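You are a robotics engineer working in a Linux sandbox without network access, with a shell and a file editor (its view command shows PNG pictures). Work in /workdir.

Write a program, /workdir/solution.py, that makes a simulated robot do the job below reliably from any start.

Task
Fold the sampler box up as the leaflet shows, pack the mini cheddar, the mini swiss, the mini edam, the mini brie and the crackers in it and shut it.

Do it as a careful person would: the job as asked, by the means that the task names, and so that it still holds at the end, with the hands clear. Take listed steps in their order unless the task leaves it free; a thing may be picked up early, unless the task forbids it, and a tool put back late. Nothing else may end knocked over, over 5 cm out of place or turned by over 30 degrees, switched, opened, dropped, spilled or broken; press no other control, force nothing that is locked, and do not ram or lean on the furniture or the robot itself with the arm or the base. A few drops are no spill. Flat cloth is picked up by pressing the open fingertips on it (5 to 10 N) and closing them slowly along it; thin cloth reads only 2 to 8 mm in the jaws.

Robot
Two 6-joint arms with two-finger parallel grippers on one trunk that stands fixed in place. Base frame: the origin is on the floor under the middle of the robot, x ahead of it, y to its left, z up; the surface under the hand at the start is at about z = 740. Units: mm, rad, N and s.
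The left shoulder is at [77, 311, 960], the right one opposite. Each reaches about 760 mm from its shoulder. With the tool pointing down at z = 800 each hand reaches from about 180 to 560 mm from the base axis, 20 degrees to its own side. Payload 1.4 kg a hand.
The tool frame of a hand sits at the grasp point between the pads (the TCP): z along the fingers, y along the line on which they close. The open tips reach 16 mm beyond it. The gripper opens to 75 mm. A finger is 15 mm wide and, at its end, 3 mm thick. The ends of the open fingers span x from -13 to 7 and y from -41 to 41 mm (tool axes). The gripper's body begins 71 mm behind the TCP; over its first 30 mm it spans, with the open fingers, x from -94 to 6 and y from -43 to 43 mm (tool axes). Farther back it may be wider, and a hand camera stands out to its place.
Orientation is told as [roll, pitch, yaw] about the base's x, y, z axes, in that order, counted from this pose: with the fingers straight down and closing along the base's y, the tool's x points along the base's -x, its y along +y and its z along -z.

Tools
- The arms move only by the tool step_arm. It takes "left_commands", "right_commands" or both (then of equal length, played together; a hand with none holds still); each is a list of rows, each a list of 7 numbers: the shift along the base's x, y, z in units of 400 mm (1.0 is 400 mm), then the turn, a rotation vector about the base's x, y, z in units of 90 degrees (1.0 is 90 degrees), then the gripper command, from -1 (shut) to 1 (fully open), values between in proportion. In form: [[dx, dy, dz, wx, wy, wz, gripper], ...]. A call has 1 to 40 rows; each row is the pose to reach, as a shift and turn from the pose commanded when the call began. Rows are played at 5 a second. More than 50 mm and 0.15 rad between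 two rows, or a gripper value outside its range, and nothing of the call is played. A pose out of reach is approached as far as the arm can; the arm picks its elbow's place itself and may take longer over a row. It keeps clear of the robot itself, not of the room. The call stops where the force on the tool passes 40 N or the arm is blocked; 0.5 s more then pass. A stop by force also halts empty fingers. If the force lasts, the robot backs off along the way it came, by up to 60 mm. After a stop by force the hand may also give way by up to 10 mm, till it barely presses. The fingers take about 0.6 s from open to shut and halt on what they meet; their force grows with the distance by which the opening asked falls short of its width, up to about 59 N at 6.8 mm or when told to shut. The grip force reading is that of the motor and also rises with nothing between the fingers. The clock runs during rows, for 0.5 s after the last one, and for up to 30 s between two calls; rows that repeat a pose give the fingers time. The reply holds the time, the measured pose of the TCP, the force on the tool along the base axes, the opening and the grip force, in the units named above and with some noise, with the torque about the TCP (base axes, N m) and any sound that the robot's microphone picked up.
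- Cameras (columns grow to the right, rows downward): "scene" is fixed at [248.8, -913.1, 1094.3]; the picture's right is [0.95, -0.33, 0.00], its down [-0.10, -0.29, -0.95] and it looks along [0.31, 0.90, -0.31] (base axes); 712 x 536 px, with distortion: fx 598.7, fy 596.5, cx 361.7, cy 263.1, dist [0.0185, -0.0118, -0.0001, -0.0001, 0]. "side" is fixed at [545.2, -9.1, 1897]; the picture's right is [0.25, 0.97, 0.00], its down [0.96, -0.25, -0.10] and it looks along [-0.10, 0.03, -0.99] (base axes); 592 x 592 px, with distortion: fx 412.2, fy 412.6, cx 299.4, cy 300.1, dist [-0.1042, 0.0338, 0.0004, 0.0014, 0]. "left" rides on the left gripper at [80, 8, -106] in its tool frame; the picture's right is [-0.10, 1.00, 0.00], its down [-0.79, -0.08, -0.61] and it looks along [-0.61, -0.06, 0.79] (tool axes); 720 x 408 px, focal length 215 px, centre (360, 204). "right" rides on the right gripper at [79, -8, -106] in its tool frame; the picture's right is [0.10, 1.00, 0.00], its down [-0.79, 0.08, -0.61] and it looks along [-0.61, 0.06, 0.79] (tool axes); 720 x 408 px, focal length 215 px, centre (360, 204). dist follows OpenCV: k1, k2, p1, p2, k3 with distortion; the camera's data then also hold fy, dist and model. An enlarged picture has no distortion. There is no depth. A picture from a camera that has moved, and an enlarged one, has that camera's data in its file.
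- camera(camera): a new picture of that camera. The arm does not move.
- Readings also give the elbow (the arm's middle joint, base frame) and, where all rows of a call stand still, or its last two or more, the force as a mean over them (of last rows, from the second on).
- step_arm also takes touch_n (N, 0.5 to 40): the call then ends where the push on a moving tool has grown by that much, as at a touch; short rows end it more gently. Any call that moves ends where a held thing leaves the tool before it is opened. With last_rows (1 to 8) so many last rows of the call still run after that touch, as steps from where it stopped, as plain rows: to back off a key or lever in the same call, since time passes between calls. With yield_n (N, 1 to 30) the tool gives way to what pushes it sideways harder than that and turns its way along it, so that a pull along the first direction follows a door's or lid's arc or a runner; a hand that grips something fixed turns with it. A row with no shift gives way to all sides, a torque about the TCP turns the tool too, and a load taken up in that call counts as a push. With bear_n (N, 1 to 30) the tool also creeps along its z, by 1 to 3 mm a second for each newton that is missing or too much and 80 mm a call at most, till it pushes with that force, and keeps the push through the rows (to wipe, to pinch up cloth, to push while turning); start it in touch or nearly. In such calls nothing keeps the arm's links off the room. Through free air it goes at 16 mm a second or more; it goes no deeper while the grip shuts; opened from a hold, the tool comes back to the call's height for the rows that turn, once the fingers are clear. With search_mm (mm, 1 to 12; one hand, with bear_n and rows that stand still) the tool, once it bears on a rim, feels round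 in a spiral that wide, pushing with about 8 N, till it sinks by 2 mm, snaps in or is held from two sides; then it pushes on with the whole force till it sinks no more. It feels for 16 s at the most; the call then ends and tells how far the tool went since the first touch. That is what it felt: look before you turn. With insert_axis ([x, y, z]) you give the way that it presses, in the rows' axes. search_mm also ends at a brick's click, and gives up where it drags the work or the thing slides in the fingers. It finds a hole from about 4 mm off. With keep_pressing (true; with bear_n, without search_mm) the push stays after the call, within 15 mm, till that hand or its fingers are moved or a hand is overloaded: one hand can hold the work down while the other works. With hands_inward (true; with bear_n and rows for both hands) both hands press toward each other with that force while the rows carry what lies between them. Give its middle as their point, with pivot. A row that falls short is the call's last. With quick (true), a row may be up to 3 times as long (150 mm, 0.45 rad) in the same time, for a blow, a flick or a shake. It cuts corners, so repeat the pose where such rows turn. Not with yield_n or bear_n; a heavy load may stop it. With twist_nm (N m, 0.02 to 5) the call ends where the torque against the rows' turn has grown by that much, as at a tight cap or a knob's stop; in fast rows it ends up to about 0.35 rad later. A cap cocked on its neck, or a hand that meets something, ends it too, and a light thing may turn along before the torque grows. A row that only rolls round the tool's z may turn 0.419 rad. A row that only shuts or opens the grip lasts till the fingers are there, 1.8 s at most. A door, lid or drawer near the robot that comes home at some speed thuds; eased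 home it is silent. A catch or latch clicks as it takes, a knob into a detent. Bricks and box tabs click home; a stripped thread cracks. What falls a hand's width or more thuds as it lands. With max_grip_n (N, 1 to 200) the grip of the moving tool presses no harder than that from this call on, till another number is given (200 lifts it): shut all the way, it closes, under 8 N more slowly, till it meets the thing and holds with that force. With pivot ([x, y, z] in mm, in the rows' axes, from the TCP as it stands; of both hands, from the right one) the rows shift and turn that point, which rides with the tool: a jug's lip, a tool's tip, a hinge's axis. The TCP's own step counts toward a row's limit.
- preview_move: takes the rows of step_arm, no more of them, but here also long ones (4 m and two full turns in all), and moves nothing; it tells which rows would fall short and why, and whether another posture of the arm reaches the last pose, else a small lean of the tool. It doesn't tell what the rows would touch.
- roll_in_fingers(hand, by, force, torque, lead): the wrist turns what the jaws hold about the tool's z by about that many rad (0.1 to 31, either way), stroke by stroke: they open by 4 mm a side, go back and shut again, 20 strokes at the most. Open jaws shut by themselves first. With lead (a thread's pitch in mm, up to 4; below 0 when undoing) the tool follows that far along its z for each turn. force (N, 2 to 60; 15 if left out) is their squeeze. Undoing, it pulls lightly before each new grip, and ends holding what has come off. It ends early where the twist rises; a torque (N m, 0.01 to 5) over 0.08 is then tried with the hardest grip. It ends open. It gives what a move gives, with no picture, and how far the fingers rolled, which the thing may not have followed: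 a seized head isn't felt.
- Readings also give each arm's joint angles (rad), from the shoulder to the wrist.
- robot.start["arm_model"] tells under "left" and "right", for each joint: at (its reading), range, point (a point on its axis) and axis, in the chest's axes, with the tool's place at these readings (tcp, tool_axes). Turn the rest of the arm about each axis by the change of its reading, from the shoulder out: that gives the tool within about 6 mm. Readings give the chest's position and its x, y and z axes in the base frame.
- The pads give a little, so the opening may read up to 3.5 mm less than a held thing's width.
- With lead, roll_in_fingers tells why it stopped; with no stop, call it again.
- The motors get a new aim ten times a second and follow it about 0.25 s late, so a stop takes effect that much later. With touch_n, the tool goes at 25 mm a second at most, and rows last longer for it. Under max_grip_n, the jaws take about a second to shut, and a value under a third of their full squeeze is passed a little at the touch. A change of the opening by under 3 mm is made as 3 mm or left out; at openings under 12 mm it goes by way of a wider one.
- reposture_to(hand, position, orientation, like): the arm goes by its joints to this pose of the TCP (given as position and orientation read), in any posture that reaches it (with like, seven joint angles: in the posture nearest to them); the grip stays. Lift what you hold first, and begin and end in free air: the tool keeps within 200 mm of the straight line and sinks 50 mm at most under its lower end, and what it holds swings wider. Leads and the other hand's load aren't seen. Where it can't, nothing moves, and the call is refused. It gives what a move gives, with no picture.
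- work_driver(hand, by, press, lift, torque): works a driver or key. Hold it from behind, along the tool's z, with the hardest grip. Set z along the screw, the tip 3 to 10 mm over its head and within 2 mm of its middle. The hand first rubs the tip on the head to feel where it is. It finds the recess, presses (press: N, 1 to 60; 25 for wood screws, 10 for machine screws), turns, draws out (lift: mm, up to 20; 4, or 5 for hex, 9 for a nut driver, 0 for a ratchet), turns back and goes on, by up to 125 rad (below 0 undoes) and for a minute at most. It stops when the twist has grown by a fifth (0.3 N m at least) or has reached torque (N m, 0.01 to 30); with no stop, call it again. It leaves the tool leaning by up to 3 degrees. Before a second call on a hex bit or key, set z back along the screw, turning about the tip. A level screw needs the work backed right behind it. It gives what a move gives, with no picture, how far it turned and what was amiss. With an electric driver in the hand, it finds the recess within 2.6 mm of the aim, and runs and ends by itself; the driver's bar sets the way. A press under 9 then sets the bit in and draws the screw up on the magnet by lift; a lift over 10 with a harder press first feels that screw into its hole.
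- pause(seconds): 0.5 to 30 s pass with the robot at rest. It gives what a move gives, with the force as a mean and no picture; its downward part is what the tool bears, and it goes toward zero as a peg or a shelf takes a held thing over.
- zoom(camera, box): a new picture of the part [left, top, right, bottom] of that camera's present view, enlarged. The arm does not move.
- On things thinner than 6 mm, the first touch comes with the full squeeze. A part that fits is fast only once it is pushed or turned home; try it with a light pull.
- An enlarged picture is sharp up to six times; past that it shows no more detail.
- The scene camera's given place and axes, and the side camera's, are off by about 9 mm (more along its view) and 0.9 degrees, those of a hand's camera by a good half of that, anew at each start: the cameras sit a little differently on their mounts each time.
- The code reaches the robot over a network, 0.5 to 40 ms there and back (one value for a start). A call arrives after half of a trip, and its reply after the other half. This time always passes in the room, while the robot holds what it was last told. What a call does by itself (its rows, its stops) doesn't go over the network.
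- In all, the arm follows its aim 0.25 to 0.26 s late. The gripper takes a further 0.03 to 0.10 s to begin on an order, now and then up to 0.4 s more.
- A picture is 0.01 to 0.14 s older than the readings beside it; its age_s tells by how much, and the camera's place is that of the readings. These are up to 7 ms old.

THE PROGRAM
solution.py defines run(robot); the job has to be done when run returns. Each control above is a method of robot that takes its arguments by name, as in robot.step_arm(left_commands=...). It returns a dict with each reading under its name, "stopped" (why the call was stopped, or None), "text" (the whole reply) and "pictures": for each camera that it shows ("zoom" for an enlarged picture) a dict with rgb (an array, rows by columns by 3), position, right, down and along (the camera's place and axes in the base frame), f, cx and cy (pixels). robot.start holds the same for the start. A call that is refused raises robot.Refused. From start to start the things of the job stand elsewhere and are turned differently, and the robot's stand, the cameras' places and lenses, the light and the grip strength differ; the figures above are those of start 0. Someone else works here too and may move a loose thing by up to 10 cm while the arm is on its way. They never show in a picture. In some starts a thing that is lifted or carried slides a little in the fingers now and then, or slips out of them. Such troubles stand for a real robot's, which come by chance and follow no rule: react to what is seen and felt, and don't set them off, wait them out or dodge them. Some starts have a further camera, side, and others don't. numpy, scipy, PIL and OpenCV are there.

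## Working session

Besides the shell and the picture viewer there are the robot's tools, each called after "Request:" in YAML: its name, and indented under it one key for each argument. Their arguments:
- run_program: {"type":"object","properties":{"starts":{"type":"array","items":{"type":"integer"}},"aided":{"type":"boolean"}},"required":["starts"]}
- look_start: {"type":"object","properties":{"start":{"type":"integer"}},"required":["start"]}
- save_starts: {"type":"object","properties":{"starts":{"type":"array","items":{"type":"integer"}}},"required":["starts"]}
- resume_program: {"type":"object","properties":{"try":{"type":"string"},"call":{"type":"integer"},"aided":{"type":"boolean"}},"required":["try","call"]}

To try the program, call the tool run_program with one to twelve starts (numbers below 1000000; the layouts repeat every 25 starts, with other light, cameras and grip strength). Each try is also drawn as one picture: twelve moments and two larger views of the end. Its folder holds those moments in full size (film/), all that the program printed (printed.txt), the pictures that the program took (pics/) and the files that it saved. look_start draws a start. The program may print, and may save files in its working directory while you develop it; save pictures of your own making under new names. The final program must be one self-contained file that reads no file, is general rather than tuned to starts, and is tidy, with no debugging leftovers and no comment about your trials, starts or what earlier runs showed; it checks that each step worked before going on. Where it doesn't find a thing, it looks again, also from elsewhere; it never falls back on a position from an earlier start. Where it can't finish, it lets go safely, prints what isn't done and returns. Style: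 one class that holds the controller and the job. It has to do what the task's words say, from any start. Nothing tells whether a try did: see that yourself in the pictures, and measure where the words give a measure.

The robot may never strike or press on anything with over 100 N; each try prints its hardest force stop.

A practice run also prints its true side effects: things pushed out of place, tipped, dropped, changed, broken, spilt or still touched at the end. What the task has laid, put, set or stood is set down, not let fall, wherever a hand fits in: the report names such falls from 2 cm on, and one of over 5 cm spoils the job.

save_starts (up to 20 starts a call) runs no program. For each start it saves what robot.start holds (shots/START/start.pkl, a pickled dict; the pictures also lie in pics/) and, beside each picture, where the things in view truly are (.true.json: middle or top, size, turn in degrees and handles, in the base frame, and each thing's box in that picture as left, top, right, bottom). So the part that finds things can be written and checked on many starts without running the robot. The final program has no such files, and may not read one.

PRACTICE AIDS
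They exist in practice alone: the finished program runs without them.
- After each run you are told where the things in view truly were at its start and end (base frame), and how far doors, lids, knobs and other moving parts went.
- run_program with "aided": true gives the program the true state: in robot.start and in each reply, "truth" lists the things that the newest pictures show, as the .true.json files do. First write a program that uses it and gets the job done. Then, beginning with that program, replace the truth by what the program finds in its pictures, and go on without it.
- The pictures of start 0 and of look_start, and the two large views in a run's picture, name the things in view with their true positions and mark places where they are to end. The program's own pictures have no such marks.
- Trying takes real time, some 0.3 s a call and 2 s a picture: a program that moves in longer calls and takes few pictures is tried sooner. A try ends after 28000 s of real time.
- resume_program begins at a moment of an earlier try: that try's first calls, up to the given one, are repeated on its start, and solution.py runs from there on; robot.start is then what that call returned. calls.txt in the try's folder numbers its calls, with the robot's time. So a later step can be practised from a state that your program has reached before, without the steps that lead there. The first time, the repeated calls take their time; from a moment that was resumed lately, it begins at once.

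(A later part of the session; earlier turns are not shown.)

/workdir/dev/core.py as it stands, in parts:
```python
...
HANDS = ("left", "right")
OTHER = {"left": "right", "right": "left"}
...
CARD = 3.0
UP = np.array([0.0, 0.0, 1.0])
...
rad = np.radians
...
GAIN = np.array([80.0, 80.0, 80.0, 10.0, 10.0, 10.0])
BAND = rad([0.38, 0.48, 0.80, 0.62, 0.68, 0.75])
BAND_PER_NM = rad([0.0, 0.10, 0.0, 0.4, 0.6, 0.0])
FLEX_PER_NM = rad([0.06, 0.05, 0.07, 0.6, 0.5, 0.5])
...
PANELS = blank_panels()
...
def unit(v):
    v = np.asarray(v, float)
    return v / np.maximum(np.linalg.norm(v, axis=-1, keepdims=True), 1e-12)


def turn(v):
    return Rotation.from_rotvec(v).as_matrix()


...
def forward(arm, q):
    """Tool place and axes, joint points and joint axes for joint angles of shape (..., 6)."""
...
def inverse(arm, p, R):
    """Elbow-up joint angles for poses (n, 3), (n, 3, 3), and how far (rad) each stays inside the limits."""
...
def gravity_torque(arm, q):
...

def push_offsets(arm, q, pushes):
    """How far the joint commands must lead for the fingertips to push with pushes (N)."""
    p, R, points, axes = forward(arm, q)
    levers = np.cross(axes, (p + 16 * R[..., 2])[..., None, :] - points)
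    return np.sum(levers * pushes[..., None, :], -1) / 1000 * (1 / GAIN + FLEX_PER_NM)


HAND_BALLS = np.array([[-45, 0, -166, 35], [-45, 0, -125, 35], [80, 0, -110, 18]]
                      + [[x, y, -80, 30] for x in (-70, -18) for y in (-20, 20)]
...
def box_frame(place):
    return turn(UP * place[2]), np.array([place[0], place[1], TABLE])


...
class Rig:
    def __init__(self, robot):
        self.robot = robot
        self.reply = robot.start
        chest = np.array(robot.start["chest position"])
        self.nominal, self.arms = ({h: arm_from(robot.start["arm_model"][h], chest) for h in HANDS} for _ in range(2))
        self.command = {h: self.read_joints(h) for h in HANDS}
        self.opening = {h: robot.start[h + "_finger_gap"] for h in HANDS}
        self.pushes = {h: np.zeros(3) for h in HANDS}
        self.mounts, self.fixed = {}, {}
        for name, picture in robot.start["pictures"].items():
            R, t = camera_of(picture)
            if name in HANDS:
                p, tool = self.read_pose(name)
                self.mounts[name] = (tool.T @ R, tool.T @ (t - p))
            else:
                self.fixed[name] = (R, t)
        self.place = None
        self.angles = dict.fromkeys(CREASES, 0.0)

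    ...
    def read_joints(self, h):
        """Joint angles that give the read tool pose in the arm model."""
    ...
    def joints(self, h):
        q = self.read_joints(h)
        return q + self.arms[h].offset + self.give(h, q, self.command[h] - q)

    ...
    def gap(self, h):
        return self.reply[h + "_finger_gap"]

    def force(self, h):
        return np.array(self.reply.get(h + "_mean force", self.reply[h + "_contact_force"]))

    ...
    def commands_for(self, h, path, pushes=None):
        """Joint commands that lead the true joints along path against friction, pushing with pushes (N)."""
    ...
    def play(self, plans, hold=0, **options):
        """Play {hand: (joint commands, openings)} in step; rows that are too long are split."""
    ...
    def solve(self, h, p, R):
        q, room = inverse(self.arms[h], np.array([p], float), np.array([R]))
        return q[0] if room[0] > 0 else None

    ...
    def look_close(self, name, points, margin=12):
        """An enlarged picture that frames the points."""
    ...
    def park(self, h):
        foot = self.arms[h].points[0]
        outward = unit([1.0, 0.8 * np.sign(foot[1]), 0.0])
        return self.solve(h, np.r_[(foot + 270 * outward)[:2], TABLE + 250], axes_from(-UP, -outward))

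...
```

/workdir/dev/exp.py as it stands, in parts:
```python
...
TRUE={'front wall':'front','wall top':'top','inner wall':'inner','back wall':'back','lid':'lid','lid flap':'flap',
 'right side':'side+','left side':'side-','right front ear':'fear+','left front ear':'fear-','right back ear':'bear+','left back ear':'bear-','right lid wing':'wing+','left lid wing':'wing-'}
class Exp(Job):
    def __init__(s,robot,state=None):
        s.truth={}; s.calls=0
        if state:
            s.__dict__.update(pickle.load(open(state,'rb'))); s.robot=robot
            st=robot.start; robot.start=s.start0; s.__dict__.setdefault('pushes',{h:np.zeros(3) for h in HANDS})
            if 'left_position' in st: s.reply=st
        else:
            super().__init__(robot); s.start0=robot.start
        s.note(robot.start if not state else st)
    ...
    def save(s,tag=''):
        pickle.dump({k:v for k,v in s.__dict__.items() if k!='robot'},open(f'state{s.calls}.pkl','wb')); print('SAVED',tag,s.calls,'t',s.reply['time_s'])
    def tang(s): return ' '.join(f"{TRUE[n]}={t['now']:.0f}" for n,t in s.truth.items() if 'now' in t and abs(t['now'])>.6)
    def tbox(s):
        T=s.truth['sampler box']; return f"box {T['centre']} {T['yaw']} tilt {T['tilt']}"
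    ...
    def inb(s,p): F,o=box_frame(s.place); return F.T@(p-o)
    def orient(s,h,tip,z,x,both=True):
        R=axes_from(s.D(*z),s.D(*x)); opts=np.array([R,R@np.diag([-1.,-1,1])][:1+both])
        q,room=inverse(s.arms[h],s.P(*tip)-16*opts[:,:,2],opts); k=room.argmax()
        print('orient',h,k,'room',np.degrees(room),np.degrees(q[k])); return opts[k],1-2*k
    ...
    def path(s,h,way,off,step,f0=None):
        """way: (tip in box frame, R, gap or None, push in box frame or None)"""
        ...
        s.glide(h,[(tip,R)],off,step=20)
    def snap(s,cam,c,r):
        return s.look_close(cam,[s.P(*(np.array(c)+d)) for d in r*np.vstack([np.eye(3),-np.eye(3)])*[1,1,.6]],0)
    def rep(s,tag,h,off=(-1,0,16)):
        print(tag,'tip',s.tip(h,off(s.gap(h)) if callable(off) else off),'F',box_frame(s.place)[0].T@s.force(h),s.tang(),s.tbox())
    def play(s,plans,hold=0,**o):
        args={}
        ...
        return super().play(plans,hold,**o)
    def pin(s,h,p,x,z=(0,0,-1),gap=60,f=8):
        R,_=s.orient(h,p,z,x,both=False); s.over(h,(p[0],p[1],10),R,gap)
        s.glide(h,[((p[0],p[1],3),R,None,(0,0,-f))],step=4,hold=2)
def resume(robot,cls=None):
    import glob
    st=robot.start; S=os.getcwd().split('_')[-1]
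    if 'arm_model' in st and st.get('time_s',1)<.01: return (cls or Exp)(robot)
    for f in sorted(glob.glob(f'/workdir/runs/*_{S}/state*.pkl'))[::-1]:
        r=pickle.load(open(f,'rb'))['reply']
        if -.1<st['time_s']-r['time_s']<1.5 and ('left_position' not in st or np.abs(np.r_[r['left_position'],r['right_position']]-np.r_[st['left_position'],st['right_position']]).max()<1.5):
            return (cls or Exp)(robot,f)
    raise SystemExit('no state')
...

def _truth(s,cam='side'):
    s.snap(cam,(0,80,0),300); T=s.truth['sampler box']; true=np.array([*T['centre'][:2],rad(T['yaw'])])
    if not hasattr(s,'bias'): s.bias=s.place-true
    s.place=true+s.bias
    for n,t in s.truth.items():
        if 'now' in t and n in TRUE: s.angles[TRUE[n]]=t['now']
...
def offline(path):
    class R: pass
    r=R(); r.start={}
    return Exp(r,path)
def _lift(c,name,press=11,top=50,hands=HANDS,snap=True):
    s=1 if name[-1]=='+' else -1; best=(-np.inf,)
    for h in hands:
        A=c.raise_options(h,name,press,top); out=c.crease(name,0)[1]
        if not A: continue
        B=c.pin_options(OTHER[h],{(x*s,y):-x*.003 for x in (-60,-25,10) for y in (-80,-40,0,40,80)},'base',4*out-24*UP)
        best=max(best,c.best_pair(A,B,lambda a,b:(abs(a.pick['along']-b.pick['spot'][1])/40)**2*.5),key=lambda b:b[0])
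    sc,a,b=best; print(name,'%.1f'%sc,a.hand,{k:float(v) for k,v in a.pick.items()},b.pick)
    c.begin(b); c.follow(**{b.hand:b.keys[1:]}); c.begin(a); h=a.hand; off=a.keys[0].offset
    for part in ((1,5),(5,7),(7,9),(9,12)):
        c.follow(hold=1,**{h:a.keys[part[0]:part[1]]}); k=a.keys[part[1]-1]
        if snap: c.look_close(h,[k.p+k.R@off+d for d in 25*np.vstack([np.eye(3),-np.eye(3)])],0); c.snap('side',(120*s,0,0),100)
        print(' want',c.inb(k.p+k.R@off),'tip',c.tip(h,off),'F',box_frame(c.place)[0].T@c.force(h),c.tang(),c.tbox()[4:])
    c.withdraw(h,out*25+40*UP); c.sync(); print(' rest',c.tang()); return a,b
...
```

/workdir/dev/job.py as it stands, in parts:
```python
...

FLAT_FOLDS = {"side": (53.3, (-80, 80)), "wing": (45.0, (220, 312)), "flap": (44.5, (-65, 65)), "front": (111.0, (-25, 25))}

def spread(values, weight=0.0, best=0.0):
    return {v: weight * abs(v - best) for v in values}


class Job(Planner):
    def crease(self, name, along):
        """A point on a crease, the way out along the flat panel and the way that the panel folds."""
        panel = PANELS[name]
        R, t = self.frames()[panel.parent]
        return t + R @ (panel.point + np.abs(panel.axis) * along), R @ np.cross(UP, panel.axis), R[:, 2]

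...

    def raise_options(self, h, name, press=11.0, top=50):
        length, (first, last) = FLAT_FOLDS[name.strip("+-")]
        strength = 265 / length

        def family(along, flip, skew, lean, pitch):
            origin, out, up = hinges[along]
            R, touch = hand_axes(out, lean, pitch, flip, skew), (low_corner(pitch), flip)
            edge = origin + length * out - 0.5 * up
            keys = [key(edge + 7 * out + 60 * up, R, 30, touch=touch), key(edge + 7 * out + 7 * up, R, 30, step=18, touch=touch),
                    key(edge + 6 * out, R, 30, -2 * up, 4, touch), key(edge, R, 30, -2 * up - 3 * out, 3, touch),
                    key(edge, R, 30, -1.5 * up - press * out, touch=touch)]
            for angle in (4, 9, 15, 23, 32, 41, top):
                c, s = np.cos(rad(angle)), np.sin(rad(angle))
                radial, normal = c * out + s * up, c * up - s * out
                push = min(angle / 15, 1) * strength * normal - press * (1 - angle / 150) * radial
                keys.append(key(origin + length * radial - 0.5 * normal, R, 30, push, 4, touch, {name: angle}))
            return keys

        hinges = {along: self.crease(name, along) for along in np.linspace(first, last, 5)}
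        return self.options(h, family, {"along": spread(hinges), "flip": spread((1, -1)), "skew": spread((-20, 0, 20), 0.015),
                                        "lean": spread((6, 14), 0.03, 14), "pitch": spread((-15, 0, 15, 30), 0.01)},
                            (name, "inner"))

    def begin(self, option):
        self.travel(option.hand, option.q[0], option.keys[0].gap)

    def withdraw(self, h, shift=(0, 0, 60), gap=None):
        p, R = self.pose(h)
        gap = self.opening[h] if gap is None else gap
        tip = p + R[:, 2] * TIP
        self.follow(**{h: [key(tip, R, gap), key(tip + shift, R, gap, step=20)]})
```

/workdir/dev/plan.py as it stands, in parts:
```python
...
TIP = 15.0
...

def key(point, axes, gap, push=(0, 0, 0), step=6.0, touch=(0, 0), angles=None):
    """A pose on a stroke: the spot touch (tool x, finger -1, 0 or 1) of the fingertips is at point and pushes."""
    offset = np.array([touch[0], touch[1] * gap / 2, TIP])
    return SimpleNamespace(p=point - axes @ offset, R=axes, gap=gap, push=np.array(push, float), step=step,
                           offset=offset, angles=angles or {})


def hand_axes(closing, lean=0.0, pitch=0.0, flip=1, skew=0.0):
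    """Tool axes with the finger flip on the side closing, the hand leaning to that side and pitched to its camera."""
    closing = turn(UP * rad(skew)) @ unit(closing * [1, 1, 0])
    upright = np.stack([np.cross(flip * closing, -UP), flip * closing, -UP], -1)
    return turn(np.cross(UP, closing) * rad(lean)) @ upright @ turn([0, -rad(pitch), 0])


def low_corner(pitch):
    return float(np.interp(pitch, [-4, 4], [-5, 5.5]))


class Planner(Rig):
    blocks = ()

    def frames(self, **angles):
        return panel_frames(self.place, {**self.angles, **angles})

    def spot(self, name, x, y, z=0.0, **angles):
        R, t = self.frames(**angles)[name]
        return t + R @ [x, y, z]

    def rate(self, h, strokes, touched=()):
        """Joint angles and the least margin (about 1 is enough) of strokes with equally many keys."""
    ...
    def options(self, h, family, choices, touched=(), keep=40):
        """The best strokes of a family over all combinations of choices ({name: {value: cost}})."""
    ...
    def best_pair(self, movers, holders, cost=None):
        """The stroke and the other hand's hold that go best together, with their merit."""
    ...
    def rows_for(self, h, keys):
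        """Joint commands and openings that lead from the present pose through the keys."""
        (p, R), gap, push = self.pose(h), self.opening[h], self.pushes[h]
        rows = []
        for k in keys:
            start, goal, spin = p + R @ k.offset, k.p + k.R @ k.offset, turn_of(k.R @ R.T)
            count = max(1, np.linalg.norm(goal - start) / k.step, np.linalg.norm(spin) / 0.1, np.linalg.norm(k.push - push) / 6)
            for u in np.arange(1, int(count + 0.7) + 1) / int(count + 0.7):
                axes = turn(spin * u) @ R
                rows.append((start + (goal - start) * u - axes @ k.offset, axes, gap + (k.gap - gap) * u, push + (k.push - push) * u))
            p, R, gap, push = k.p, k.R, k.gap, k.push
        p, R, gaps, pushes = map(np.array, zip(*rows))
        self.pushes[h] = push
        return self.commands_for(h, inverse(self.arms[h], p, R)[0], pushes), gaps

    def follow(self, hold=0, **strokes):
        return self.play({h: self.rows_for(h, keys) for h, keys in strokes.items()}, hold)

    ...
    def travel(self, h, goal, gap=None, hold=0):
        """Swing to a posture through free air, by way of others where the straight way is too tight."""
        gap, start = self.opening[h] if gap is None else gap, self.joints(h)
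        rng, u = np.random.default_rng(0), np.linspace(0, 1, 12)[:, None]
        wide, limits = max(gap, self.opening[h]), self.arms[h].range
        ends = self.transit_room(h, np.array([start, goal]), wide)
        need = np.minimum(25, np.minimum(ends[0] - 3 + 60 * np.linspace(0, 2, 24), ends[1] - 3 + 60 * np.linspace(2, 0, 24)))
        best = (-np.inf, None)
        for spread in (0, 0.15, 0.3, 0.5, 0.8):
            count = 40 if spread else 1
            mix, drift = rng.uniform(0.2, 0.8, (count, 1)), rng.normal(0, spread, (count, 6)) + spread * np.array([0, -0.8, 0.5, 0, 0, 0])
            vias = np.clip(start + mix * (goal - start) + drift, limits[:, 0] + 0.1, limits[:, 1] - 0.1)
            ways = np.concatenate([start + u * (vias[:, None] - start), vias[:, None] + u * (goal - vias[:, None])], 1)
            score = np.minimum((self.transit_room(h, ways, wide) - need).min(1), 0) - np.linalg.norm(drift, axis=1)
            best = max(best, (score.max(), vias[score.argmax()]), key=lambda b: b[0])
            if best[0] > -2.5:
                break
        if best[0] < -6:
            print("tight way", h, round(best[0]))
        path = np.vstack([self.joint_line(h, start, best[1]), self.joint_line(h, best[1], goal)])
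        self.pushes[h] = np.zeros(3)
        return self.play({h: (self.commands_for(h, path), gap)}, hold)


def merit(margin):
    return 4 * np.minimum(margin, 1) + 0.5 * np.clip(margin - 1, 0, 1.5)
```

View /workdir/dev/m.png

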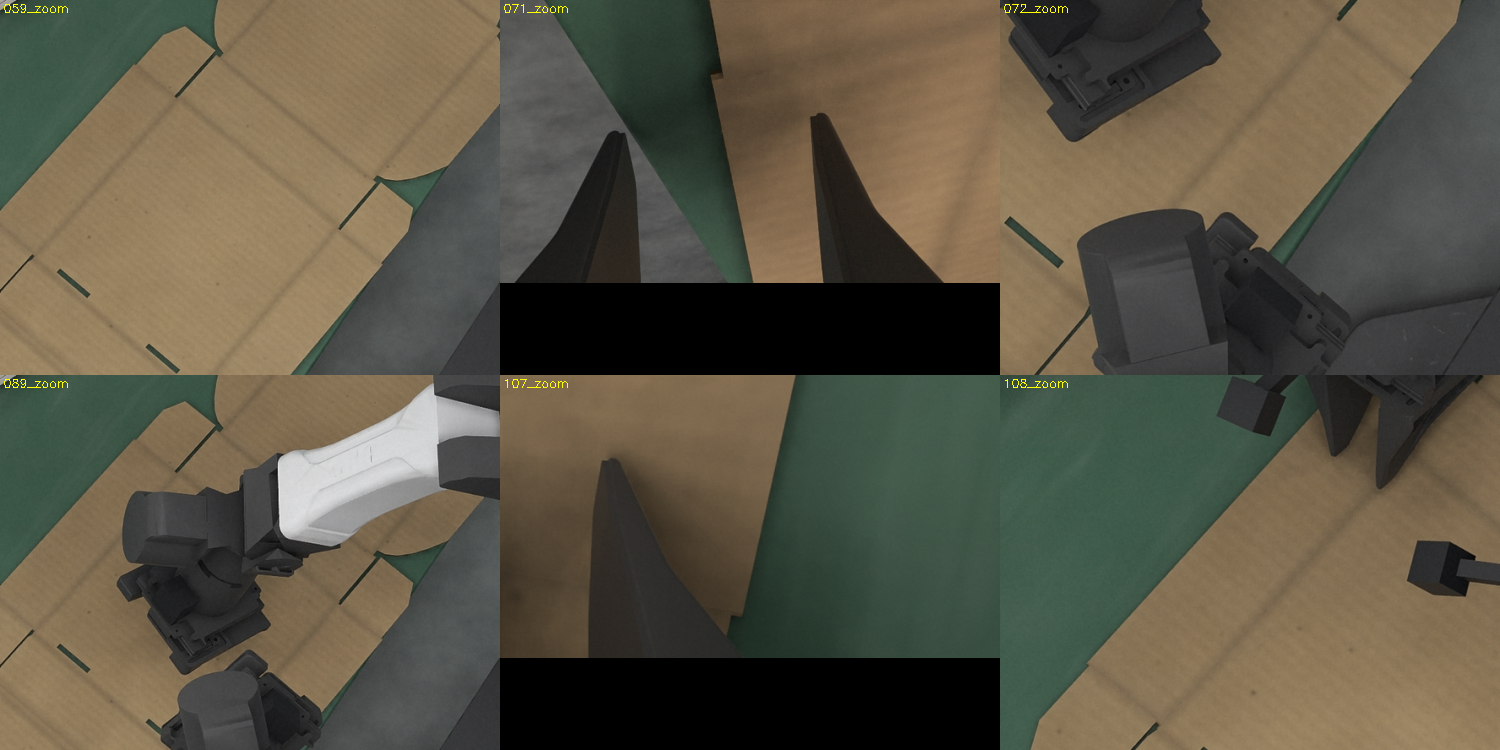

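```bash
cd /workdir; python3 - <<'E'
s=open('/workdir/dev/core.py').read()
a=s.index("def push_offsets"); b=s.index("HAND_BALLS = np.array")
s=s[:a]+'''def push_offsets(arm, q, pushes):
    """How far the joint commands must lead for the tool to give a force (N) and a torque about the TCP (N mm)."""
    p, _, points, axes = forward(arm, q)
    torques = np.cross(p[..., None, :] - points, pushes[..., None, :3]) + pushes[..., None, 3:]
    return np.sum(axes * torques, -1) / 1000 * (1 / GAIN + FLEX_PER_NM)


'''+s[b:]
s=s.replace("self.pushes = {h: np.zeros(3)","self.pushes = {h: np.zeros(6)")
open('/workdir/dev/core.py','w').write(s)
s=open('/workdir/dev/plan.py').read()
a=s.index("def key("); b=s.index("def hand_axes")
s=s[:a]+'''def key(point, axes, gap, push=(0, 0, 0), step=6.0, touch=(0, 0), angles=None, couple=0.0, opening=None):
    """A pose on a stroke: the spot touch (tool x, finger -1, 0 or 1) of the fingertips is at point and pushes."""
    offset = np.array([touch[0], touch[1] * gap / 2, TIP])
    lever = axes @ offset
    return SimpleNamespace(p=point - lever, R=axes, gap=gap, push=np.r_[push, np.cross(lever, push) + couple], step=step,
                           offset=offset, angles=angles or {}, opening=gap if opening is None else opening)


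'''+s[b:]
s=s.replace("np.linalg.norm(k.push - push) / 6","np.linalg.norm((k.push - push)[:3]) / 6")
s=s.replace("gap + (k.gap - gap) * u","gap + (k.opening - gap) * u").replace("k.p, k.R, k.gap, k.push","k.p, k.R, k.opening, k.push").replace("self.pushes[h] = np.zeros(3)","self.pushes[h] = np.zeros(6)")
s=s.replace('''    def follow(self, hold=0, **strokes):
        return self.play({h: self.rows_for(h, keys) for h, keys in strokes.items()}, hold)''','''    def follow(self, strokes, hold=0, **options):
        return self.play({h: self.rows_for(h, keys) for h, keys in strokes.items()}, hold, **options)''')
open('/workdir/dev/plan.py','w').write(s)
s=open('/workdir/dev/job.py').read()
s=s.replace('self.follow(**{h: [key(tip, R, gap), key(tip + shift, R, gap, step=20)]})','self.follow({h: [key(tip, R, gap), key(tip + shift, R, gap, step=20)]})')
s=s.replace('"front": (111.0, (-25, 25))','"inner": (51.3, (-22, 22))')
a=s.index("    def raise_options"); b=s.index("    def begin")
s=s[:a]+'''    def pinch_options(self, h, name, press=20.0, top=36, rest=5.0):
        """One fingertip holds the card down by a crease, the other nips the panel's edge and lifts it."""
        length, (first, last) = FLAT_FOLDS[name.strip("+-")]
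        strength = 265 / length

        def family(along, flip, pitch):
            origin, out, up = hinges[along]
            touch, inner = (low_corner(pitch), -flip), origin + (length - 68) * out + 2.5 * up

            def pose(angle, lift, force, outer_force, gap=None, **more):
                c, s = np.cos(rad(angle)), np.sin(rad(angle))
                span = origin + (length * c + 0.5 * s) * out + (length * s - 0.5 * c) * up - inner
                R = hand_axes(out, -np.degrees(np.arctan2(span @ up, span @ out)), pitch, flip)
                return key(inner + lift * up, R, gap or np.linalg.norm(span), -(force + outer_force) * up, touch=touch,
                           angles={name: angle}, couple=np.cross(span, -outer_force * up), **more)

            return ([pose(0, 60, 0, 0, 75), pose(0, 7, 0, 0, 75, step=18), pose(0, 0, 3, 2, 75, step=3),
                     pose(0, 0, press, rest, 75), pose(0, 0, press, rest, opening=0)]
                    + [pose(angle, 0, press + 5, -min(angle / 15, 1) * strength, opening=0)
                       for angle in (2, 5, 9, 14, 20, 28, top)])

        hinges = {along: self.crease(name, along) for along in np.linspace(first, last, 5)}
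        return self.options(h, family, {"along": spread(hinges, 0.001), "flip": spread((1, -1)),
                                        "pitch": spread((-15, 0, 15, 30), 0.03)}, (name, PANELS[name].parent, "front"))

'''+s[b:]
open('/workdir/dev/job.py','w').write(s)
s=open('/workdir/dev/exp.py').read()
s=s.replace("s.__dict__.setdefault('pushes',{h:np.zeros(3) for h in HANDS})","s.__dict__.setdefault('pushes',{h:np.zeros(6) for h in HANDS})")
s=s[:s.index("def _lift")]+'''
def _pinch(c,name,grip=12,hands=HANDS,snap=True,parts=((1,4),(4,5),(5,8),(8,10),(10,12)),**kw):
    A=sum((c.pinch_options(h,name,**kw) for h in hands),[]); a=max(A,key=lambda o:merit(o.margin)-o.cost); h=a.hand
    print(name,h,'%.1f'%a.margin,{k:float(v) for k,v in a.pick.items()})
    c.begin(a); origin,out,up=c.crease(name,a.pick['along']); fl=a.pick['flip']
    for part in parts:
        c.follow({h:a.keys[part[0]:part[1]]},hold=6 if part[0]==4 else 1,max_grip_n=grip); k=a.keys[part[1]-1]
        p,R=c.pose(h); tips=[p+R@[k.offset[0],s*fl*c.gap(h)/2,TIP]-origin for s in (-1,1)]
        if snap: c.look_close(h,[origin+tips[1]+d for d in 18*np.vstack([np.eye(3),-np.eye(3)])],0); c.snap('side',c.inb(origin),100)
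        print(' ',k.angles[name],'in/out',np.array([[t@out,t[2]] for t in tips]).ravel(),'gap %.1f f %.1f'%(c.gap(h),c.reply[h+'_finger_force']),'F',np.array([c.force(h)@out,c.force(h)[2]]),c.tang())
    c.withdraw(h,gap=75); c.sync(); print(' rest',c.tang(),c.tbox()); return a
Exp.pinch=_pinch
'''
open('/workdir/dev/exp.py','w').write(s)
E
cat > solution.py <<'E'
import sys
sys.path.insert(0,'/workdir/dev')
from exp import *
def run(robot):
    c=resume(robot); c.sync()
    for name in ('side-','inner','wing-','flap'):
        a=c.pinch(name); c.travel(a.hand,c.park(a.hand)); c.save()
E
cat > dev/t2.py <<'E'
from exp import *
c=offline('/workdir/runs/032_start22/state47.pkl')
for name in ('side+','side-','inner','wing-','wing+','flap'):
  for h in HANDS:
    A=c.pinch_options(h,name); print(name,h,len(A),A and (A[0].pick,A[0].margin))
E
cd dev; python3 t2.py
```

```text
side+ left 15 ({'along': np.float64(-80.0), 'flip': -1, 'pitch': 0}, np.float64(2.5989745140931277))
side+ right 14 ({'along': np.float64(0.0), 'flip': 1, 'pitch': 0}, np.float64(2.5360998816097715))
side- left 1 ({'along': np.float64(-80.0), 'flip': -1, 'pitch': -15}, np.float64(0.12568018272631465))
side- right 9 ({'along': np.float64(80.0), 'flip': -1, 'pitch': 15}, np.float64(3.272825003811621))
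inner left 16 ({'along': np.float64(0.0), 'flip': 1, 'pitch': 0}, np.float64(3.430151577057792))
inner right 0 []
wing- left 0 []
wing- right 40 ({'along': np.float64(220.0), 'flip': 1, 'pitch': 0}, np.float64(3.057385932897294))
wing+ left 0 []
wing+ right 27 ({'along': np.float64(220.0), 'flip': 1, 'pitch': 0}, np.float64(2.0777618294302584))
flap left 0 []
flap right 16 ({'along': np.float64(0.0), 'flip': -1, 'pitch': 0}, np.float64(4.625967784163862))
```

Request:
resume_program:
  try: "032_start22"
  call: 47
  aided: true

```text
start 22: the program ran to its end; ended at 135 s after 109 calls; force stops 0; side effects: none; picture: runs/035_start22/film.png
truly, at the start (base frame, mm): sampler box middle [417.0, -21.0, 741.0], turned 174.0 degrees; mini cheddar middle [511.0, 260.0, 751.0], turned 85.0 degrees; sampler box inside top [417.0, -23.0, 743.0], turned 174.0 degrees; mini swiss middle [404.0, -555.0, 751.0], turned -16.0 degrees; mini edam middle [383.0, 271.0, 751.0], turned -17.0 degrees; mini brie middle [673.0, 206.0, 751.0], turned -32.0 degrees; crackers middle [508.0, -542.0, 751.0], turned 56.0 degrees; sampler box right front ear middle [307.0, 118.0, 741.0], turned to -0.0 degrees (shut 90.0, open 0.0); sampler box right side middle [294.0, -9.0, 741.0], turned to 0.0 degrees (shut 90.0, open 0.0); sampler box front wall middle [430.0, 107.0, 741.0], turned to -0.0 degrees (shut 90.0, open 0.0); sampler box wall top middle [432.0, 136.0, 741.0], turned to -0.0 degrees (shut 90.0, open 0.0); sampler box inner wall middle [435.0, 166.0, 741.0], turned to 0.0 degrees (shut 90.0, open 0.0); sampler box lid flap middle [380.0, -389.0, 741.0], turned to 0.0 degrees (shut 90.0, open 0.0); sampler box right back ear middle [282.0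, -136.0, 741.0], turned to 0.0 degrees (shut 90.0, open 0.0); sampler box left front ear middle [552.0, 94.0, 741.0], turned to -0.0 degrees (shut 90.0, open 0.0); sampler box left side middle [539.0, -33.0, 741.0], turned to 0.0 degrees (shut 90.0, open 0.0)
truly, at the end (base frame, mm): sampler box middle [418.0, -21.0, 742.0], turned 174.0 degrees; mini cheddar middle [511.0, 260.0, 751.0], turned 85.0 degrees; sampler box inside top [418.0, -23.0, 743.0], turned 174.0 degrees; mini swiss middle [404.0, -555.0, 751.0], turned -16.0 degrees; mini edam middle [383.0, 271.0, 751.0], turned -17.0 degrees; mini brie middle [673.0, 206.0, 751.0], turned -32.0 degrees; crackers middle [508.0, -542.0, 751.0], turned 56.0 degrees; sampler box lid flap middle [379.0, -388.0, 747.0], turned to 14.2 degrees (shut 90.0, open 0.0); sampler box right lid wing middle [279.0, -263.0, 742.0], turned to 0.1 degrees (shut 90.0, open 0.0); sampler box lid middle [391.0, -271.0, 741.0], turned to 0.0 degrees (shut 90.0, open 0.0); sampler box left lid wing middle [503.0, -286.0, 742.0], turned to 0.1 degrees (shut 90.0, open 0.0); sampler box right back ear middle [282.0, -135.0, 742.0], turned to 0.0 degrees (shut 90.0, open 0.0); sampler box inner wall middle [437.0, 165.0, 744.0], turned to 4.0 degrees (shut 90.0, open 0.0); sampler box back wall middle [404.0, -149.0, 742.0], turned to -0.0 degrees (shut 90.0, open 0.0); sampler box right front ear middle [309.0, 119.0, 742.0], turned to 0.0 degrees (shut 90.0, open 0.0); sampler box wall top middle [434.0, 136.0, 742.0], turned to 0.9 degrees (shut 90.0, open 0.0)
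truly, parts that move: sampler box right front ear turns from 90 (shut) to 0 (open) degrees: -0 at the start, -0 to -0 on the way, 0 at the end; sampler box right side turns from 90 (shut) to 0 (open) degrees: 0 at the start, 0 to 0 on the way, 0 at the end; sampler box front wall turns from 90 (shut) to 0 (open) degrees: -0 at the start, -0.1 to -0 on the way, -0 at the end; sampler box wall top turns from 90 (shut) to 0 (open) degrees: -0 at the start, -0 to 16 on the way, 0.9 at the end; sampler box inner wall turns from 90 (shut) to 0 (open) degrees: 0 at the start, 0 to 19.5 on the way, 4 at the end; sampler box lid flap turns from 90 (shut) to 0 (open) degrees: 0 at the start, 0 to 37.3 on the way, 14.2 at the end; sampler box right back ear turns from 90 (shut) to 0 (open) degrees: 0 at the start, 0 to 0 on the way, 0 at the end; sampler box left front ear turns from 90 (shut) to 0 (open) degrees: -0 at the start, -0 to -0 on the way, -0 at the end
side- right 3.3 {'along': 80.0, 'flip': -1.0, 'pitch': 15.0}
  0 in/out [-21.3   4.6  53.1   0.6] gap 74.5 f 0.0 F [-5.4 25.3] 
  0 in/out [-14.7   3.1  52.8   0.6] gap 67.6 f 9.3 F [ 0.6 23.5] 
  9 in/out [-14.5   3.8  52.6   9.2] gap 67.3 f 8.1 F [ 1.8 20.8] side-=9
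  20 in/out [-14.3   4.3  49.8  19.6] gap 65.9 f 10.4 F [ 1.6 18.5] side-=20
  36 in/out [-13.2   5.1  29.8  25.8] gap 47.7 f 0.0 F [ 0.3 13.7] side-=10
 rest side-=10 box [417.0, -21.0, 742.0] 174.0 tilt 0
SAVED  75 t 83.2
inner left 3.4 {'along': 0.0, 'flip': 1.0, 'pitch': 0.0}
  0 in/out [-16.5   2.6  58.2  -0.1] gap 74.7 f 0.2 F [-1.9 27. ] side-=10
  0 in/out [-13.9   3.6  53.2   1. ] gap 67.1 f 14.8 F [ 1.  29.6] side-=10
  9 in/out [-14.6   3.5  51.9   8.1] gap 66.7 f 12.5 F [ 0.7 24.6] top=4 inner=4 side-=10
  20 in/out [-14.4   3.5  49.7  18.4] gap 65.9 f 8.0 F [ 0.9 23.6] top=10 inner=10 side-=10
  36 in/out [-13.6   4.2  44.   32. ] gap 64.0 f 8.0 F [ 0.1 22.2] top=16 inner=20 side-=10
 rest top=1 inner=4 side-=10 box [417.0, -18.0, 742.0] 174.0 tilt 0
SAVED  102 t 102.1
wing- right 3.0 {'along': 220.0, 'flip': 1.0, 'pitch': 0.0}
  0 in/out [-29.3   8.6  44.2   3.4] gap 73.7 f 0.1 F [-5.9 27.9] top=1 inner=4 side-=10
  0 in/out [-1.3  1.9 44.1  1.8] gap 45.4 f 7.5 F [-3.8 28.4] top=1 inner=4 side-=10
  9 in/out [ 0.2  3.7 28.8  6.1] gap 28.7 f 0.0 F [-0.3 18.9] top=1 inner=4 side-=10
  20 in/out [ 2.3  4.3 12.5  6.2] gap 10.3 f 0.0 F [-0.1 16.2] top=1 inner=4 side-=10
  36 in/out [4.  4.5 4.  4.5] gap 0.0 f 28.4 F [2.1 9.5] top=1 inner=4 side-=10
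 rest top=1 inner=4 side-=10 box [418.0, -19.0, 742.0] 174.0 tilt 0
SAVED  129 t 118.7
flap right 4.6 {'along': 0.0, 'flip': -1.0, 'pitch': 0.0}
  0 in/out [-24.5   3.6  49.9   1. ] gap 74.5 f 0.1 F [-2.  26.5] top=1 inner=4 side-=10
  0 in/out [-22.9   3.5  47.2   0.9] gap 70.1 f 7.3 F [ 0.8 28.6] top=1 inner=4 side-=10
  9 in/out [-21.8   3.5  45.7   8. ] gap 67.6 f 10.4 F [ 0.3 21.6] top=1 inner=4 flap=10 side-=10
  20 in/out [-22.1   3.8  43.2  17.2] gap 66.7 f 9.3 F [ 0.2 18.4] top=1 inner=4 flap=22 side-=10
  36 in/out [-21.6   4.   37.1  28.4] gap 63.6 f 8.1 F [-2.4 21.1] top=1 inner=4 flap=37 side-=10
 rest top=1 inner=4 flap=14 side-=10 box [418.0, -21.0, 742.0] 174.0 tilt 0
SAVED  156 t 135.2
```

```bash
cd /workdir
python3 - <<'E'
s=open('/workdir/dev/plan.py').read()
s=s.replace('''        return self.commands_for(h, inverse(self.arms[h], p, R)[0], pushes), gaps
''','''        return self.commands_for(h, inverse(self.arms[h], p, R)[0], pushes) + self.trim[h], gaps

    def miss(self, h, k):
        p, R = self.pose(h)
        return p + R @ k.offset - k.p - k.R @ k.offset

    def settle(self, h, k, tolerance=1.2):
        """Take out what friction has left of the way to a key in free air."""
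        goal = self.solve(h, k.p, k.R)
        for _ in range(3):
            if np.linalg.norm(self.miss(h, k)) < tolerance:
                break
            error, lag = goal - self.joints(h), self.command[h] - self.read_joints(h)
            band = BAND + BAND_PER_NM * np.abs(gravity_torque(self.arms[h], goal))
            lead = np.sign(error) * np.maximum(np.sign(error) * lag, 0.85 * band)
            change = np.where(np.abs(error) > rad(0.07), error + lead - lag, 0)
            self.trim[h] = self.trim[h] + np.where(error * lag > 0, error, 0)
            self.play({h: ([self.command[h] + change], self.opening[h])}, 1)
''')
s=s.replace("        self.pushes[h] = np.zeros(6)\n","        self.pushes[h], self.trim[h] = np.zeros(6), np.zeros(6)\n")
s=s.replace("    blocks = ()\n","    blocks = ()\n    table_edge = 255.0\n")
open('/workdir/dev/plan.py','w').write(s)
s=open('/workdir/dev/core.py').read()
s=s.replace("self.pushes = {h: np.zeros(6) for h in HANDS}","self.pushes, self.trim = ({h: np.zeros(6) for h in HANDS} for _ in range(2))")
open('/workdir/dev/core.py','w').write(s)
s=open('/workdir/dev/exp.py').read()
s=s.replace("s.__dict__.setdefault('pushes',{h:np.zeros(6) for h in HANDS})","[s.__dict__.setdefault(n,{h:np.zeros(6) for h in HANDS}) for n in ('pushes','trim')]")
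s=s[:s.index("    def orient")]+s[s.index("    def snap"):s.index("    def pin(s")]+s[s.index("def resume"):s.index("def _pin")]+s[s.index("def _truth"):s.index("def _pinch")]
s=s.replace("    def rep(s,tag,h,off=(-1,0,16)):\n        print(tag,'tip',s.tip(h,off(s.gap(h)) if callable(off) else off),'F',box_frame(s.place)[0].T@s.force(h),s.tang(),s.tbox())\n",
'''    def say(s,*a): print(*a)
    def chosen(s,tag,*os): print(tag,*(f"{o.hand} {o.margin:.1f} "+str({k:(v if isinstance(v,tuple) else round(float(v))) for k,v in o.pick.items()}).replace("'","") for o in os if o))
    def probe(s,h,k,cam=None):
        p=k.p+k.R@k.offset; s.look_close(cam or h,[p+d for d in 45*np.vstack([np.eye(3),-np.eye(3)])],0); s.snap('side',s.inb(p),90); F=box_frame(s.place)[0]
        print('  ',{n:round(float(v)) for n,v in k.angles.items()},'miss',F.T@s.miss(h,k),'F',F.T@s.force(h),'gap %.0f'%s.gap(h),' '.join(f"{TRUE[n]}={t['now']:.0f}" for n,t in s.truth.items() if TRUE.get(n) in k.angles),s.reply.get('sound') or '')
    def run_keys(s,h,keys,every=0,hold=0,**o):
        n=every or len(keys)
        for i in range(0,len(keys),n):
            s.follow({h:keys[i:i+n]},hold=1 if every else hold,**o)
            if every: s.probe(h,keys[i:i+n][-1])
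''')
open('/workdir/dev/exp.py','w').write(s)
E
cat > dev/job.py <<'E'
from plan import *

# Panels that are first lifted off the table: length, and the stretch of the crease where the fingers fit.
FLAT_FOLDS = {"side": (53.3, (-80, 80)), "wing": (45.0, (220, 312)), "flap": (44.5, (-65, 65)), "inner": (51.3, (-22, 22))}
CREASE_MOMENT = 265.0
EAR_MOMENT = 66.0


def spread(values, weight=0.0, best=0.0):
    return {v: weight * abs(v - best) for v in values}


def best_of(options):
    return max(options, key=lambda o: merit(o.margin) - o.cost, default=None)


def rest_angle(folded):
    return max(0.0, min(0.58 * (folded - 11), 0.54 * folded))


class Job(Planner):
    watch = 0

    def crease(self, name, along, **angles):
        """A point on a crease, the way out along the flat panel and the way that the panel folds."""
        panel = PANELS[name]
        R, t = self.frames(**angles)[panel.parent]
        return t + R @ (panel.point + np.abs(panel.axis) * along), R @ np.cross(panel.axis, UP) * -1, R[:, 2]

    def pin_options(self, h, panel, spots, force=22.0):
        R, t = self.frames()[panel]

        def family(spot, heading, pitch):
            axes, point = hand_axes(turn(UP * rad(heading))[0], pitch=pitch), t + R @ [*spot, 2.5]
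            touch = (low_corner(pitch), 0)
            return [key(point + 65 * UP, axes, 40, touch=touch), key(point + 6 * UP, axes, 40, step=18, touch=touch),
                    key(point - UP, axes, 40, step=4, touch=touch), key(point, axes, 40, -force * UP, touch=touch)]

        spots = {spot: cost for spot, cost in spots.items() if (t + R @ [*spot, 0])[0] > self.table_edge + 30}
        return self.options(h, family, {"spot": spots, "heading": spread(range(0, 360, 24)),
                                        "pitch": spread((-15, 0, 15, 30), 0.008)}, ("base", "lid", "back"), 300)

    def pinch_options(self, h, name, top):
        """One fingertip holds the card down by a crease, the other nips the panel's edge and lifts it."""
        length, (first, last) = FLAT_FOLDS[name.strip("+-")]
        inside = (75 - length) / 2 + 3

        def family(along, flip, pitch):
            origin, out, up = hinges[along]
            touch, inner = (low_corner(pitch), -flip), origin - inside * out + 2.5 * up

            def pose(angle, lift, force, outer_force, gap=None, **more):
                c, s = np.cos(rad(angle)), np.sin(rad(angle))
                span = origin + (length * c + 0.5 * s) * out + (length * s - 0.5 * c) * up - inner
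                R = hand_axes(out, -np.degrees(np.arctan2(span @ up, span @ out)), pitch, flip)
                return key(inner + lift * up, R, gap or np.linalg.norm(span), -(force + outer_force) * up, touch=touch,
                           angles={name: angle}, couple=np.cross(span, -outer_force * up), **more)

            return ([pose(0, 65, 0, 0, 75), pose(0, 6, 0, 0, 75, step=18), pose(0, -2, 0, 0, 75, step=3),
                     pose(0, 0, 22, 5, 75), pose(0, 0, 22, 5, opening=0)]
                    + [pose(angle, 0, 28, -min(angle / 15, 1) * CREASE_MOMENT / length, opening=0)
                       for angle in (2, 5, 9, 15, *np.linspace(15, top, 4)[1:])]
                    + [pose(top / 2, 0, 15, 0, opening=0), pose(top / 2, 0, 4, 0, 75), pose(top / 2, 65, 0, 0, 75, step=18)])

        hinges = {along: self.crease(name, along) for along in np.linspace(first, last, 5)}
        hinges = {along: (origin, out, up) for along, (origin, out, up) in hinges.items()
                  if (origin - inside * out)[0] > self.table_edge + 10
                  and not (origin + (length + 16) * out)[0] < self.table_edge < (origin + length * out)[0] + 4}
        return self.options(h, family, {"along": spread(hinges, 0.001), "flip": spread((1, -1)),
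                                        "pitch": spread((-15, 0, 15, 30), 0.03)}, (name, PANELS[name].parent, "front"))

    def edge_key(self, name, edge, angles, R, gap, touch, force, depth, clear=0.0, step=6.0, slope=0.0):
        """The finger, reaching depth past a panel's edge (a point of it), pushes on its outer face."""
        axes, origin = self.frames(**angles)[name]
        normal, radial = axes[:, 2], -axes @ np.cross(PANELS[name].axis, UP)
        across, corner = np.cross(radial, normal), origin + axes @ [*edge, -CARD / 2]
        down = turn(across * rad(-slope)) @ unit(R[:, 2] - across * (R[:, 2] @ across))
        facing = np.cross(down, across)
        if down @ normal > 0:
            down, facing = -radial, normal
        slant = max(np.arccos(np.clip(facing @ normal, -1, 1)) - rad(25), 0)
        return key(corner + depth * down - clear * facing, R, gap, force * (normal - np.tan(slant) * radial), step, touch, angles)

    def fold_options(self, h, name, top):
        """A pad under a lifted edge pushes the panel over to top degrees and eases it back."""
        length, (first, last) = FLAT_FOLDS[name.strip("+-")]
        panel, start = PANELS[name], self.angles[name]
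        out = self.crease(name, 0)[1]

        def family(along, flip, skew, lean, pitch):
            edge = (panel.point + np.abs(panel.axis) * along - length * np.cross(panel.axis, UP))[:2]
            depth = np.clip((length * np.sin(rad(start)) - 2) / np.cos(rad(lean)), 4, 10)

            def pose(angle, force, **more):
                R = hand_axes(out, np.interp(angle, [60, 130], [lean, np.clip(lean, 0, 12) if top < 150 else 10]), pitch, flip, skew)
                return self.edge_key(name, edge, {name: angle}, R, 34, (low_corner(pitch), flip), force, depth, **more)

            near, away = pose(start, 0, clear=9, step=18), pose(rest_angle(top), 0, clear=8, step=12)
            return ([raised(near, 65), near, pose(start, 0, step=4)]
                    + [pose(angle, min((angle - start) / 12, 1) * CREASE_MOMENT / (length - depth * (angle > 60)))
                       for angle in (start + 6, *np.linspace(start + 14, top, 8))]
                    + [pose(0.75 * top, 1.5, step=12), away, raised(away, 45)])

        return self.options(h, family, {"along": spread(np.linspace(first, last, 5), 0.001), "flip": spread((1, -1)),
                                        "skew": spread((-20, 0, 20), 0.02), "lean": spread((-5, 5, 15, 28), 0.03, 28),
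                                        "pitch": spread((-15, 0, 15, 30), 0.012)}, (name,))

    def ear_options(self, h, name, top):
        """One finger sweeps an ear inward; the other, outside the wall, pinches it on to top degrees."""
        side, sx, sy = PANELS[name].parent, (1 if "+" in name else -1), (1 if "b" in name else -1)
        out = self.crease(side, 0)[1]

        def family(lean, pitch, flip, skew):
            R = hand_axes(out, lean, pitch, flip, skew)
            leading = R[:, 0] @ self.frames()["base"][0][:, 1] * sy < 0
            touch, wall = (5 if leading else min(-18 + 0.4 * pitch, -5), -flip), 90 - lean

            def pose(angle, wall, gap=75, clear=3.0, force=0.0, **more):
                angles = {name: angle, side: wall}
                axes, origin = self.frames(**angles)[name]
                point = origin + axes @ [sx * 129.0, sy * 132.0, -CARD / 2 - clear]
                return key(point, R, gap, force * axes[:, 2], touch=touch, angles=angles, **more)

            def pinch(angle, gap, **more):
                axes, origin = self.frames(**{side: wall})[side]
                point = origin + axes @ [sx * 129.0, sy * (98.2 - 34 * abs(np.cos(rad(angle)))), -CARD / 2]
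                return key(point, R, gap, touch=(touch[0], flip), angles={name: angle, side: wall}, **more)

            rest, first = self.angles[side], self.angles[name]
            near = pose(first, rest, clear=20, step=15)
            closed = 2 * CARD + 34 * np.sin(rad(top))
            away = raised(pinch(120, 75, step=10), 0, 20 * out)
            return ([raised(near, 50), near, pose(first, rest, clear=9)]
                    + [pose(angle, rest + 5, clear=np.interp(angle, [0, 90, 120], [9, 4, 0]), force=1.5, step=8)
                       for angle in np.linspace(first, 120, 7)[1:]]
                    + [pinch(125, 36), pinch(top, closed, opening=0 if top > 160 else None),
                       pinch(120, 40), away, raised(away, 50)])

        return self.options(h, family, {"lean": spread((-10, 0, 10, 20), 0.02, 15), "pitch": spread((-15, 0, 15, 30), 0.015),
                                        "flip": spread((1, -1)), "skew": spread((-15, 0, 15), 0.04)}, (name, side))

    def begin(self, option):
        """Bring the hand to the stroke's second key, just clear of the work."""
        h, keys = option.hand, option.keys
        self.travel(h, option.q[0], keys[0].gap)
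        self.follow({h: keys[1:2]}, 1)
        before = self.miss(h, keys[1])
        self.settle(h, keys[1])
        self.say("  settle", before, self.miss(h, keys[1]))

    def withdraw(self, h, shift=(0, 0, 65), gap=None):
        p, R = self.pose(h)
        gap = self.opening[h] if gap is None else gap
        tip = p + R[:, 2] * TIP
        self.follow({h: [key(tip, R, gap), key(tip + shift, R, gap, step=20)]})

    def stand_by(self, *hands):
        for h in hands or HANDS:
            self.travel(h, self.park(h))

    def lift(self, name, top=40):
        stroke = best_of([o for h in HANDS for o in self.pinch_options(h, name, top)])
        self.chosen("lift " + name, stroke)
        h = stroke.hand
        self.begin(stroke)
        self.follow({h: stroke.keys[2:4]}, 1)
        self.follow({h: stroke.keys[4:5]}, 4, max_grip_n=15)
        self.run_keys(h, stroke.keys[5:], self.watch)
        self.stand_by(h)

    def pinned(self, tag, strokes, panel, spots, cost=None, force=22.0):
        """The best stroke, of either hand, with the other hand holding the panel down."""
        pairs = []
        for h in HANDS:
            options = strokes(h)
            pairs.append(self.best_pair(options, options and self.pin_options(OTHER[h], panel, spots, force), cost))
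        score, stroke, pin = max(pairs, key=lambda pair: pair[0])
        self.chosen(f"{tag} {score:.1f}", stroke, pin)
        self.travel(pin.hand, pin.q[0], pin.keys[0].gap)
        self.follow({pin.hand: pin.keys[1:]})
        self.begin(stroke)
        return stroke, pin

    def fold(self, name, top):
        panel = PANELS[name]
        across, middle = -np.cross(panel.axis, UP)[:2], np.array([0, 251.0 * (panel.parent == "lid")])
        spots = {tuple(int(v) for v in middle + a * across + b * np.abs(panel.axis[:2])): 0.002 * (10 - a)
                 for a in (-55, -20, 10) for b in (-70, -35, 0, 35, 70)}

        def cost(stroke, pin):
            return 0.5 * ((stroke.pick["along"] - np.abs(panel.axis[:2]) @ pin.pick["spot"]) / 90) ** 2

        stroke, pin = self.pinned("fold " + name, lambda h: self.fold_options(h, name, top), panel.parent, spots, cost)
        self.run_keys(stroke.hand, stroke.keys[2:], self.watch)
        self.angles[name] = rest_angle(top)
        self.withdraw(pin.hand)
        self.stand_by(stroke.hand, pin.hand)

    def fold_ear(self, name, top):
        spots = spread([(x, y) for x in (-50, 0, 50) for y in (-60, 0, 60)], 0, np.zeros(2))
        stroke, pin = self.pinned("ear " + name, lambda h: self.ear_options(h, name, top), "base", dict.fromkeys(spots, 0), force=10)
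        self.run_keys(stroke.hand, stroke.keys[2:-3], self.watch, hold=3, max_grip_n=7)
        self.run_keys(stroke.hand, stroke.keys[-3:], self.watch)
        self.angles[name] = rest_angle(top)
        self.withdraw(pin.hand)
        self.stand_by(stroke.hand, pin.hand)


def raised(k, height, shift=0.0):
    return SimpleNamespace(**{**vars(k), "p": k.p + height * UP + shift, "step": 18.0})
E
python3 - <<'E'
s=open('/workdir/dev/job.py').read()
s=s.replace("R @ np.cross(panel.axis, UP) * -1","R @ np.cross(UP, panel.axis)").replace("-axes @ np.cross(PANELS[name].axis, UP)","axes @ np.cross(UP, PANELS[name].axis)").replace("- length * np.cross(panel.axis, UP)","+ length * np.cross(UP, panel.axis)").replace("-np.cross(panel.axis, UP)[:2]","np.cross(UP, panel.axis)[:2]")
s=s.replace("spots = spread([(x, y) for x in (-50, 0, 50) for y in (-60, 0, 60)], 0, np.zeros(2))","spots = [(x, y) for x in (-50, 0, 50) for y in (-60, 0, 60)]")
open('/workdir/dev/job.py','w').write(s)
E
cat > dev/t2.py <<'E'
from exp import *
c=offline('/workdir/runs/035_start22/state156.pkl')
for h in HANDS:
    t=time.time(); A=c.fold_options(h,'side-',130); c.chosen(f'{len(A)} {time.time()-t:.1f}',best_of(A))
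a=best_of(A)
for k in a.keys: print(k.angles,c.inb(k.p+k.R@k.offset),box_frame(c.place)[0].T@k.push[:3])
c.angles['side-']=c.angles['side+']=70
for n in ('fear+','fear-','bear+','bear-'):
  for h in HANDS:
    t=time.time(); A=c.ear_options(h,n,135); c.chosen(f'{n} {len(A)} {time.time()-t:.1f}',best_of(A))
a=best_of(A)
for k in a.keys: print(k.angles,c.inb(k.p+k.R@k.offset),k.gap)
E
cd dev; python3 t2.py
```

```text
4 2.7 left 2.5 {along: -80, flip: 1, skew: 20, lean: -5, pitch: 30}
35 2.6 right 2.6 {along: 80, flip: -1, skew: 0, lean: 5, pitch: 30}
{'side-': 10.4} [-157.5   80.    66.2] [0. 0. 0.]
{'side-': 10.4} [-157.5   80.     1.2] [0. 0. 0.]
{'side-': 10.4} [-148.5   80.     2. ] [0. 0. 0.]
{'side-': 16.4} [-147.4   80.     7.5] [3.  0.  1.7]
{'side-': np.float64(24.4)} [-145.    80.    14.5] [ 5.3 -0.   3.1]
{'side-': np.float64(39.48571428571428)} [-137.9   80.    26.6] [4.6 0.  2.7]
{'side-': np.float64(54.57142857142857)} [-128.    80.    36.4] [4.3 0.  2.5]
{'side-': np.float64(69.65714285714284)} [-115.8   80.    43.3] [5.4 0.  2. ]
{'side-': np.float64(84.74285714285713)} [-102.2   80.    46.8] [5.8 0.  0.5]
{'side-': np.float64(99.82857142857142)} [-90.2  80.   46.7] [ 5.7 -0.  -1. ]
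{'side-': np.float64(114.91428571428571)} [-78.6  80.   43.5] [ 5.3 -0.  -2.4]
{'side-': np.float64(130.0)} [-68.3  80.   37.4] [ 4.4 -0.  -3.7]
{'side-': 97.5} [-92.  80.  47.] [ 1.5 -0.  -0.2]
{'side-': 69.02} [-124.3   80.    42.4] [0. 0. 0.]
{'side-': 69.02} [-124.3   80.    87.4] [0. 0. 0.]
fear+ 19 0.4 left 0.5 {lean: 20, pitch: -15, flip: 1, skew: 0}
fear+ 12 0.3 right 0.7 {lean: 20, pitch: 0, flip: 1, skew: 0}
fear- 0 0.3
fear- 0 0.3
bear+ 0 0.3
bear+ 2 0.3 right 0.0 {lean: 10, pitch: 0, flip: -1, skew: 15}
bear- 0 0.3
bear- 0 0.3Traceback (most recent call last):
  File "/workdir/dev/t2.py", line 12, in <module>
    for k in a.keys: print(k.angles,c.inb(k.p+k.R@k.offset),k.gap)
             ^^^^^^
AttributeError: 'NoneType' object has no attribute 'keys'
```

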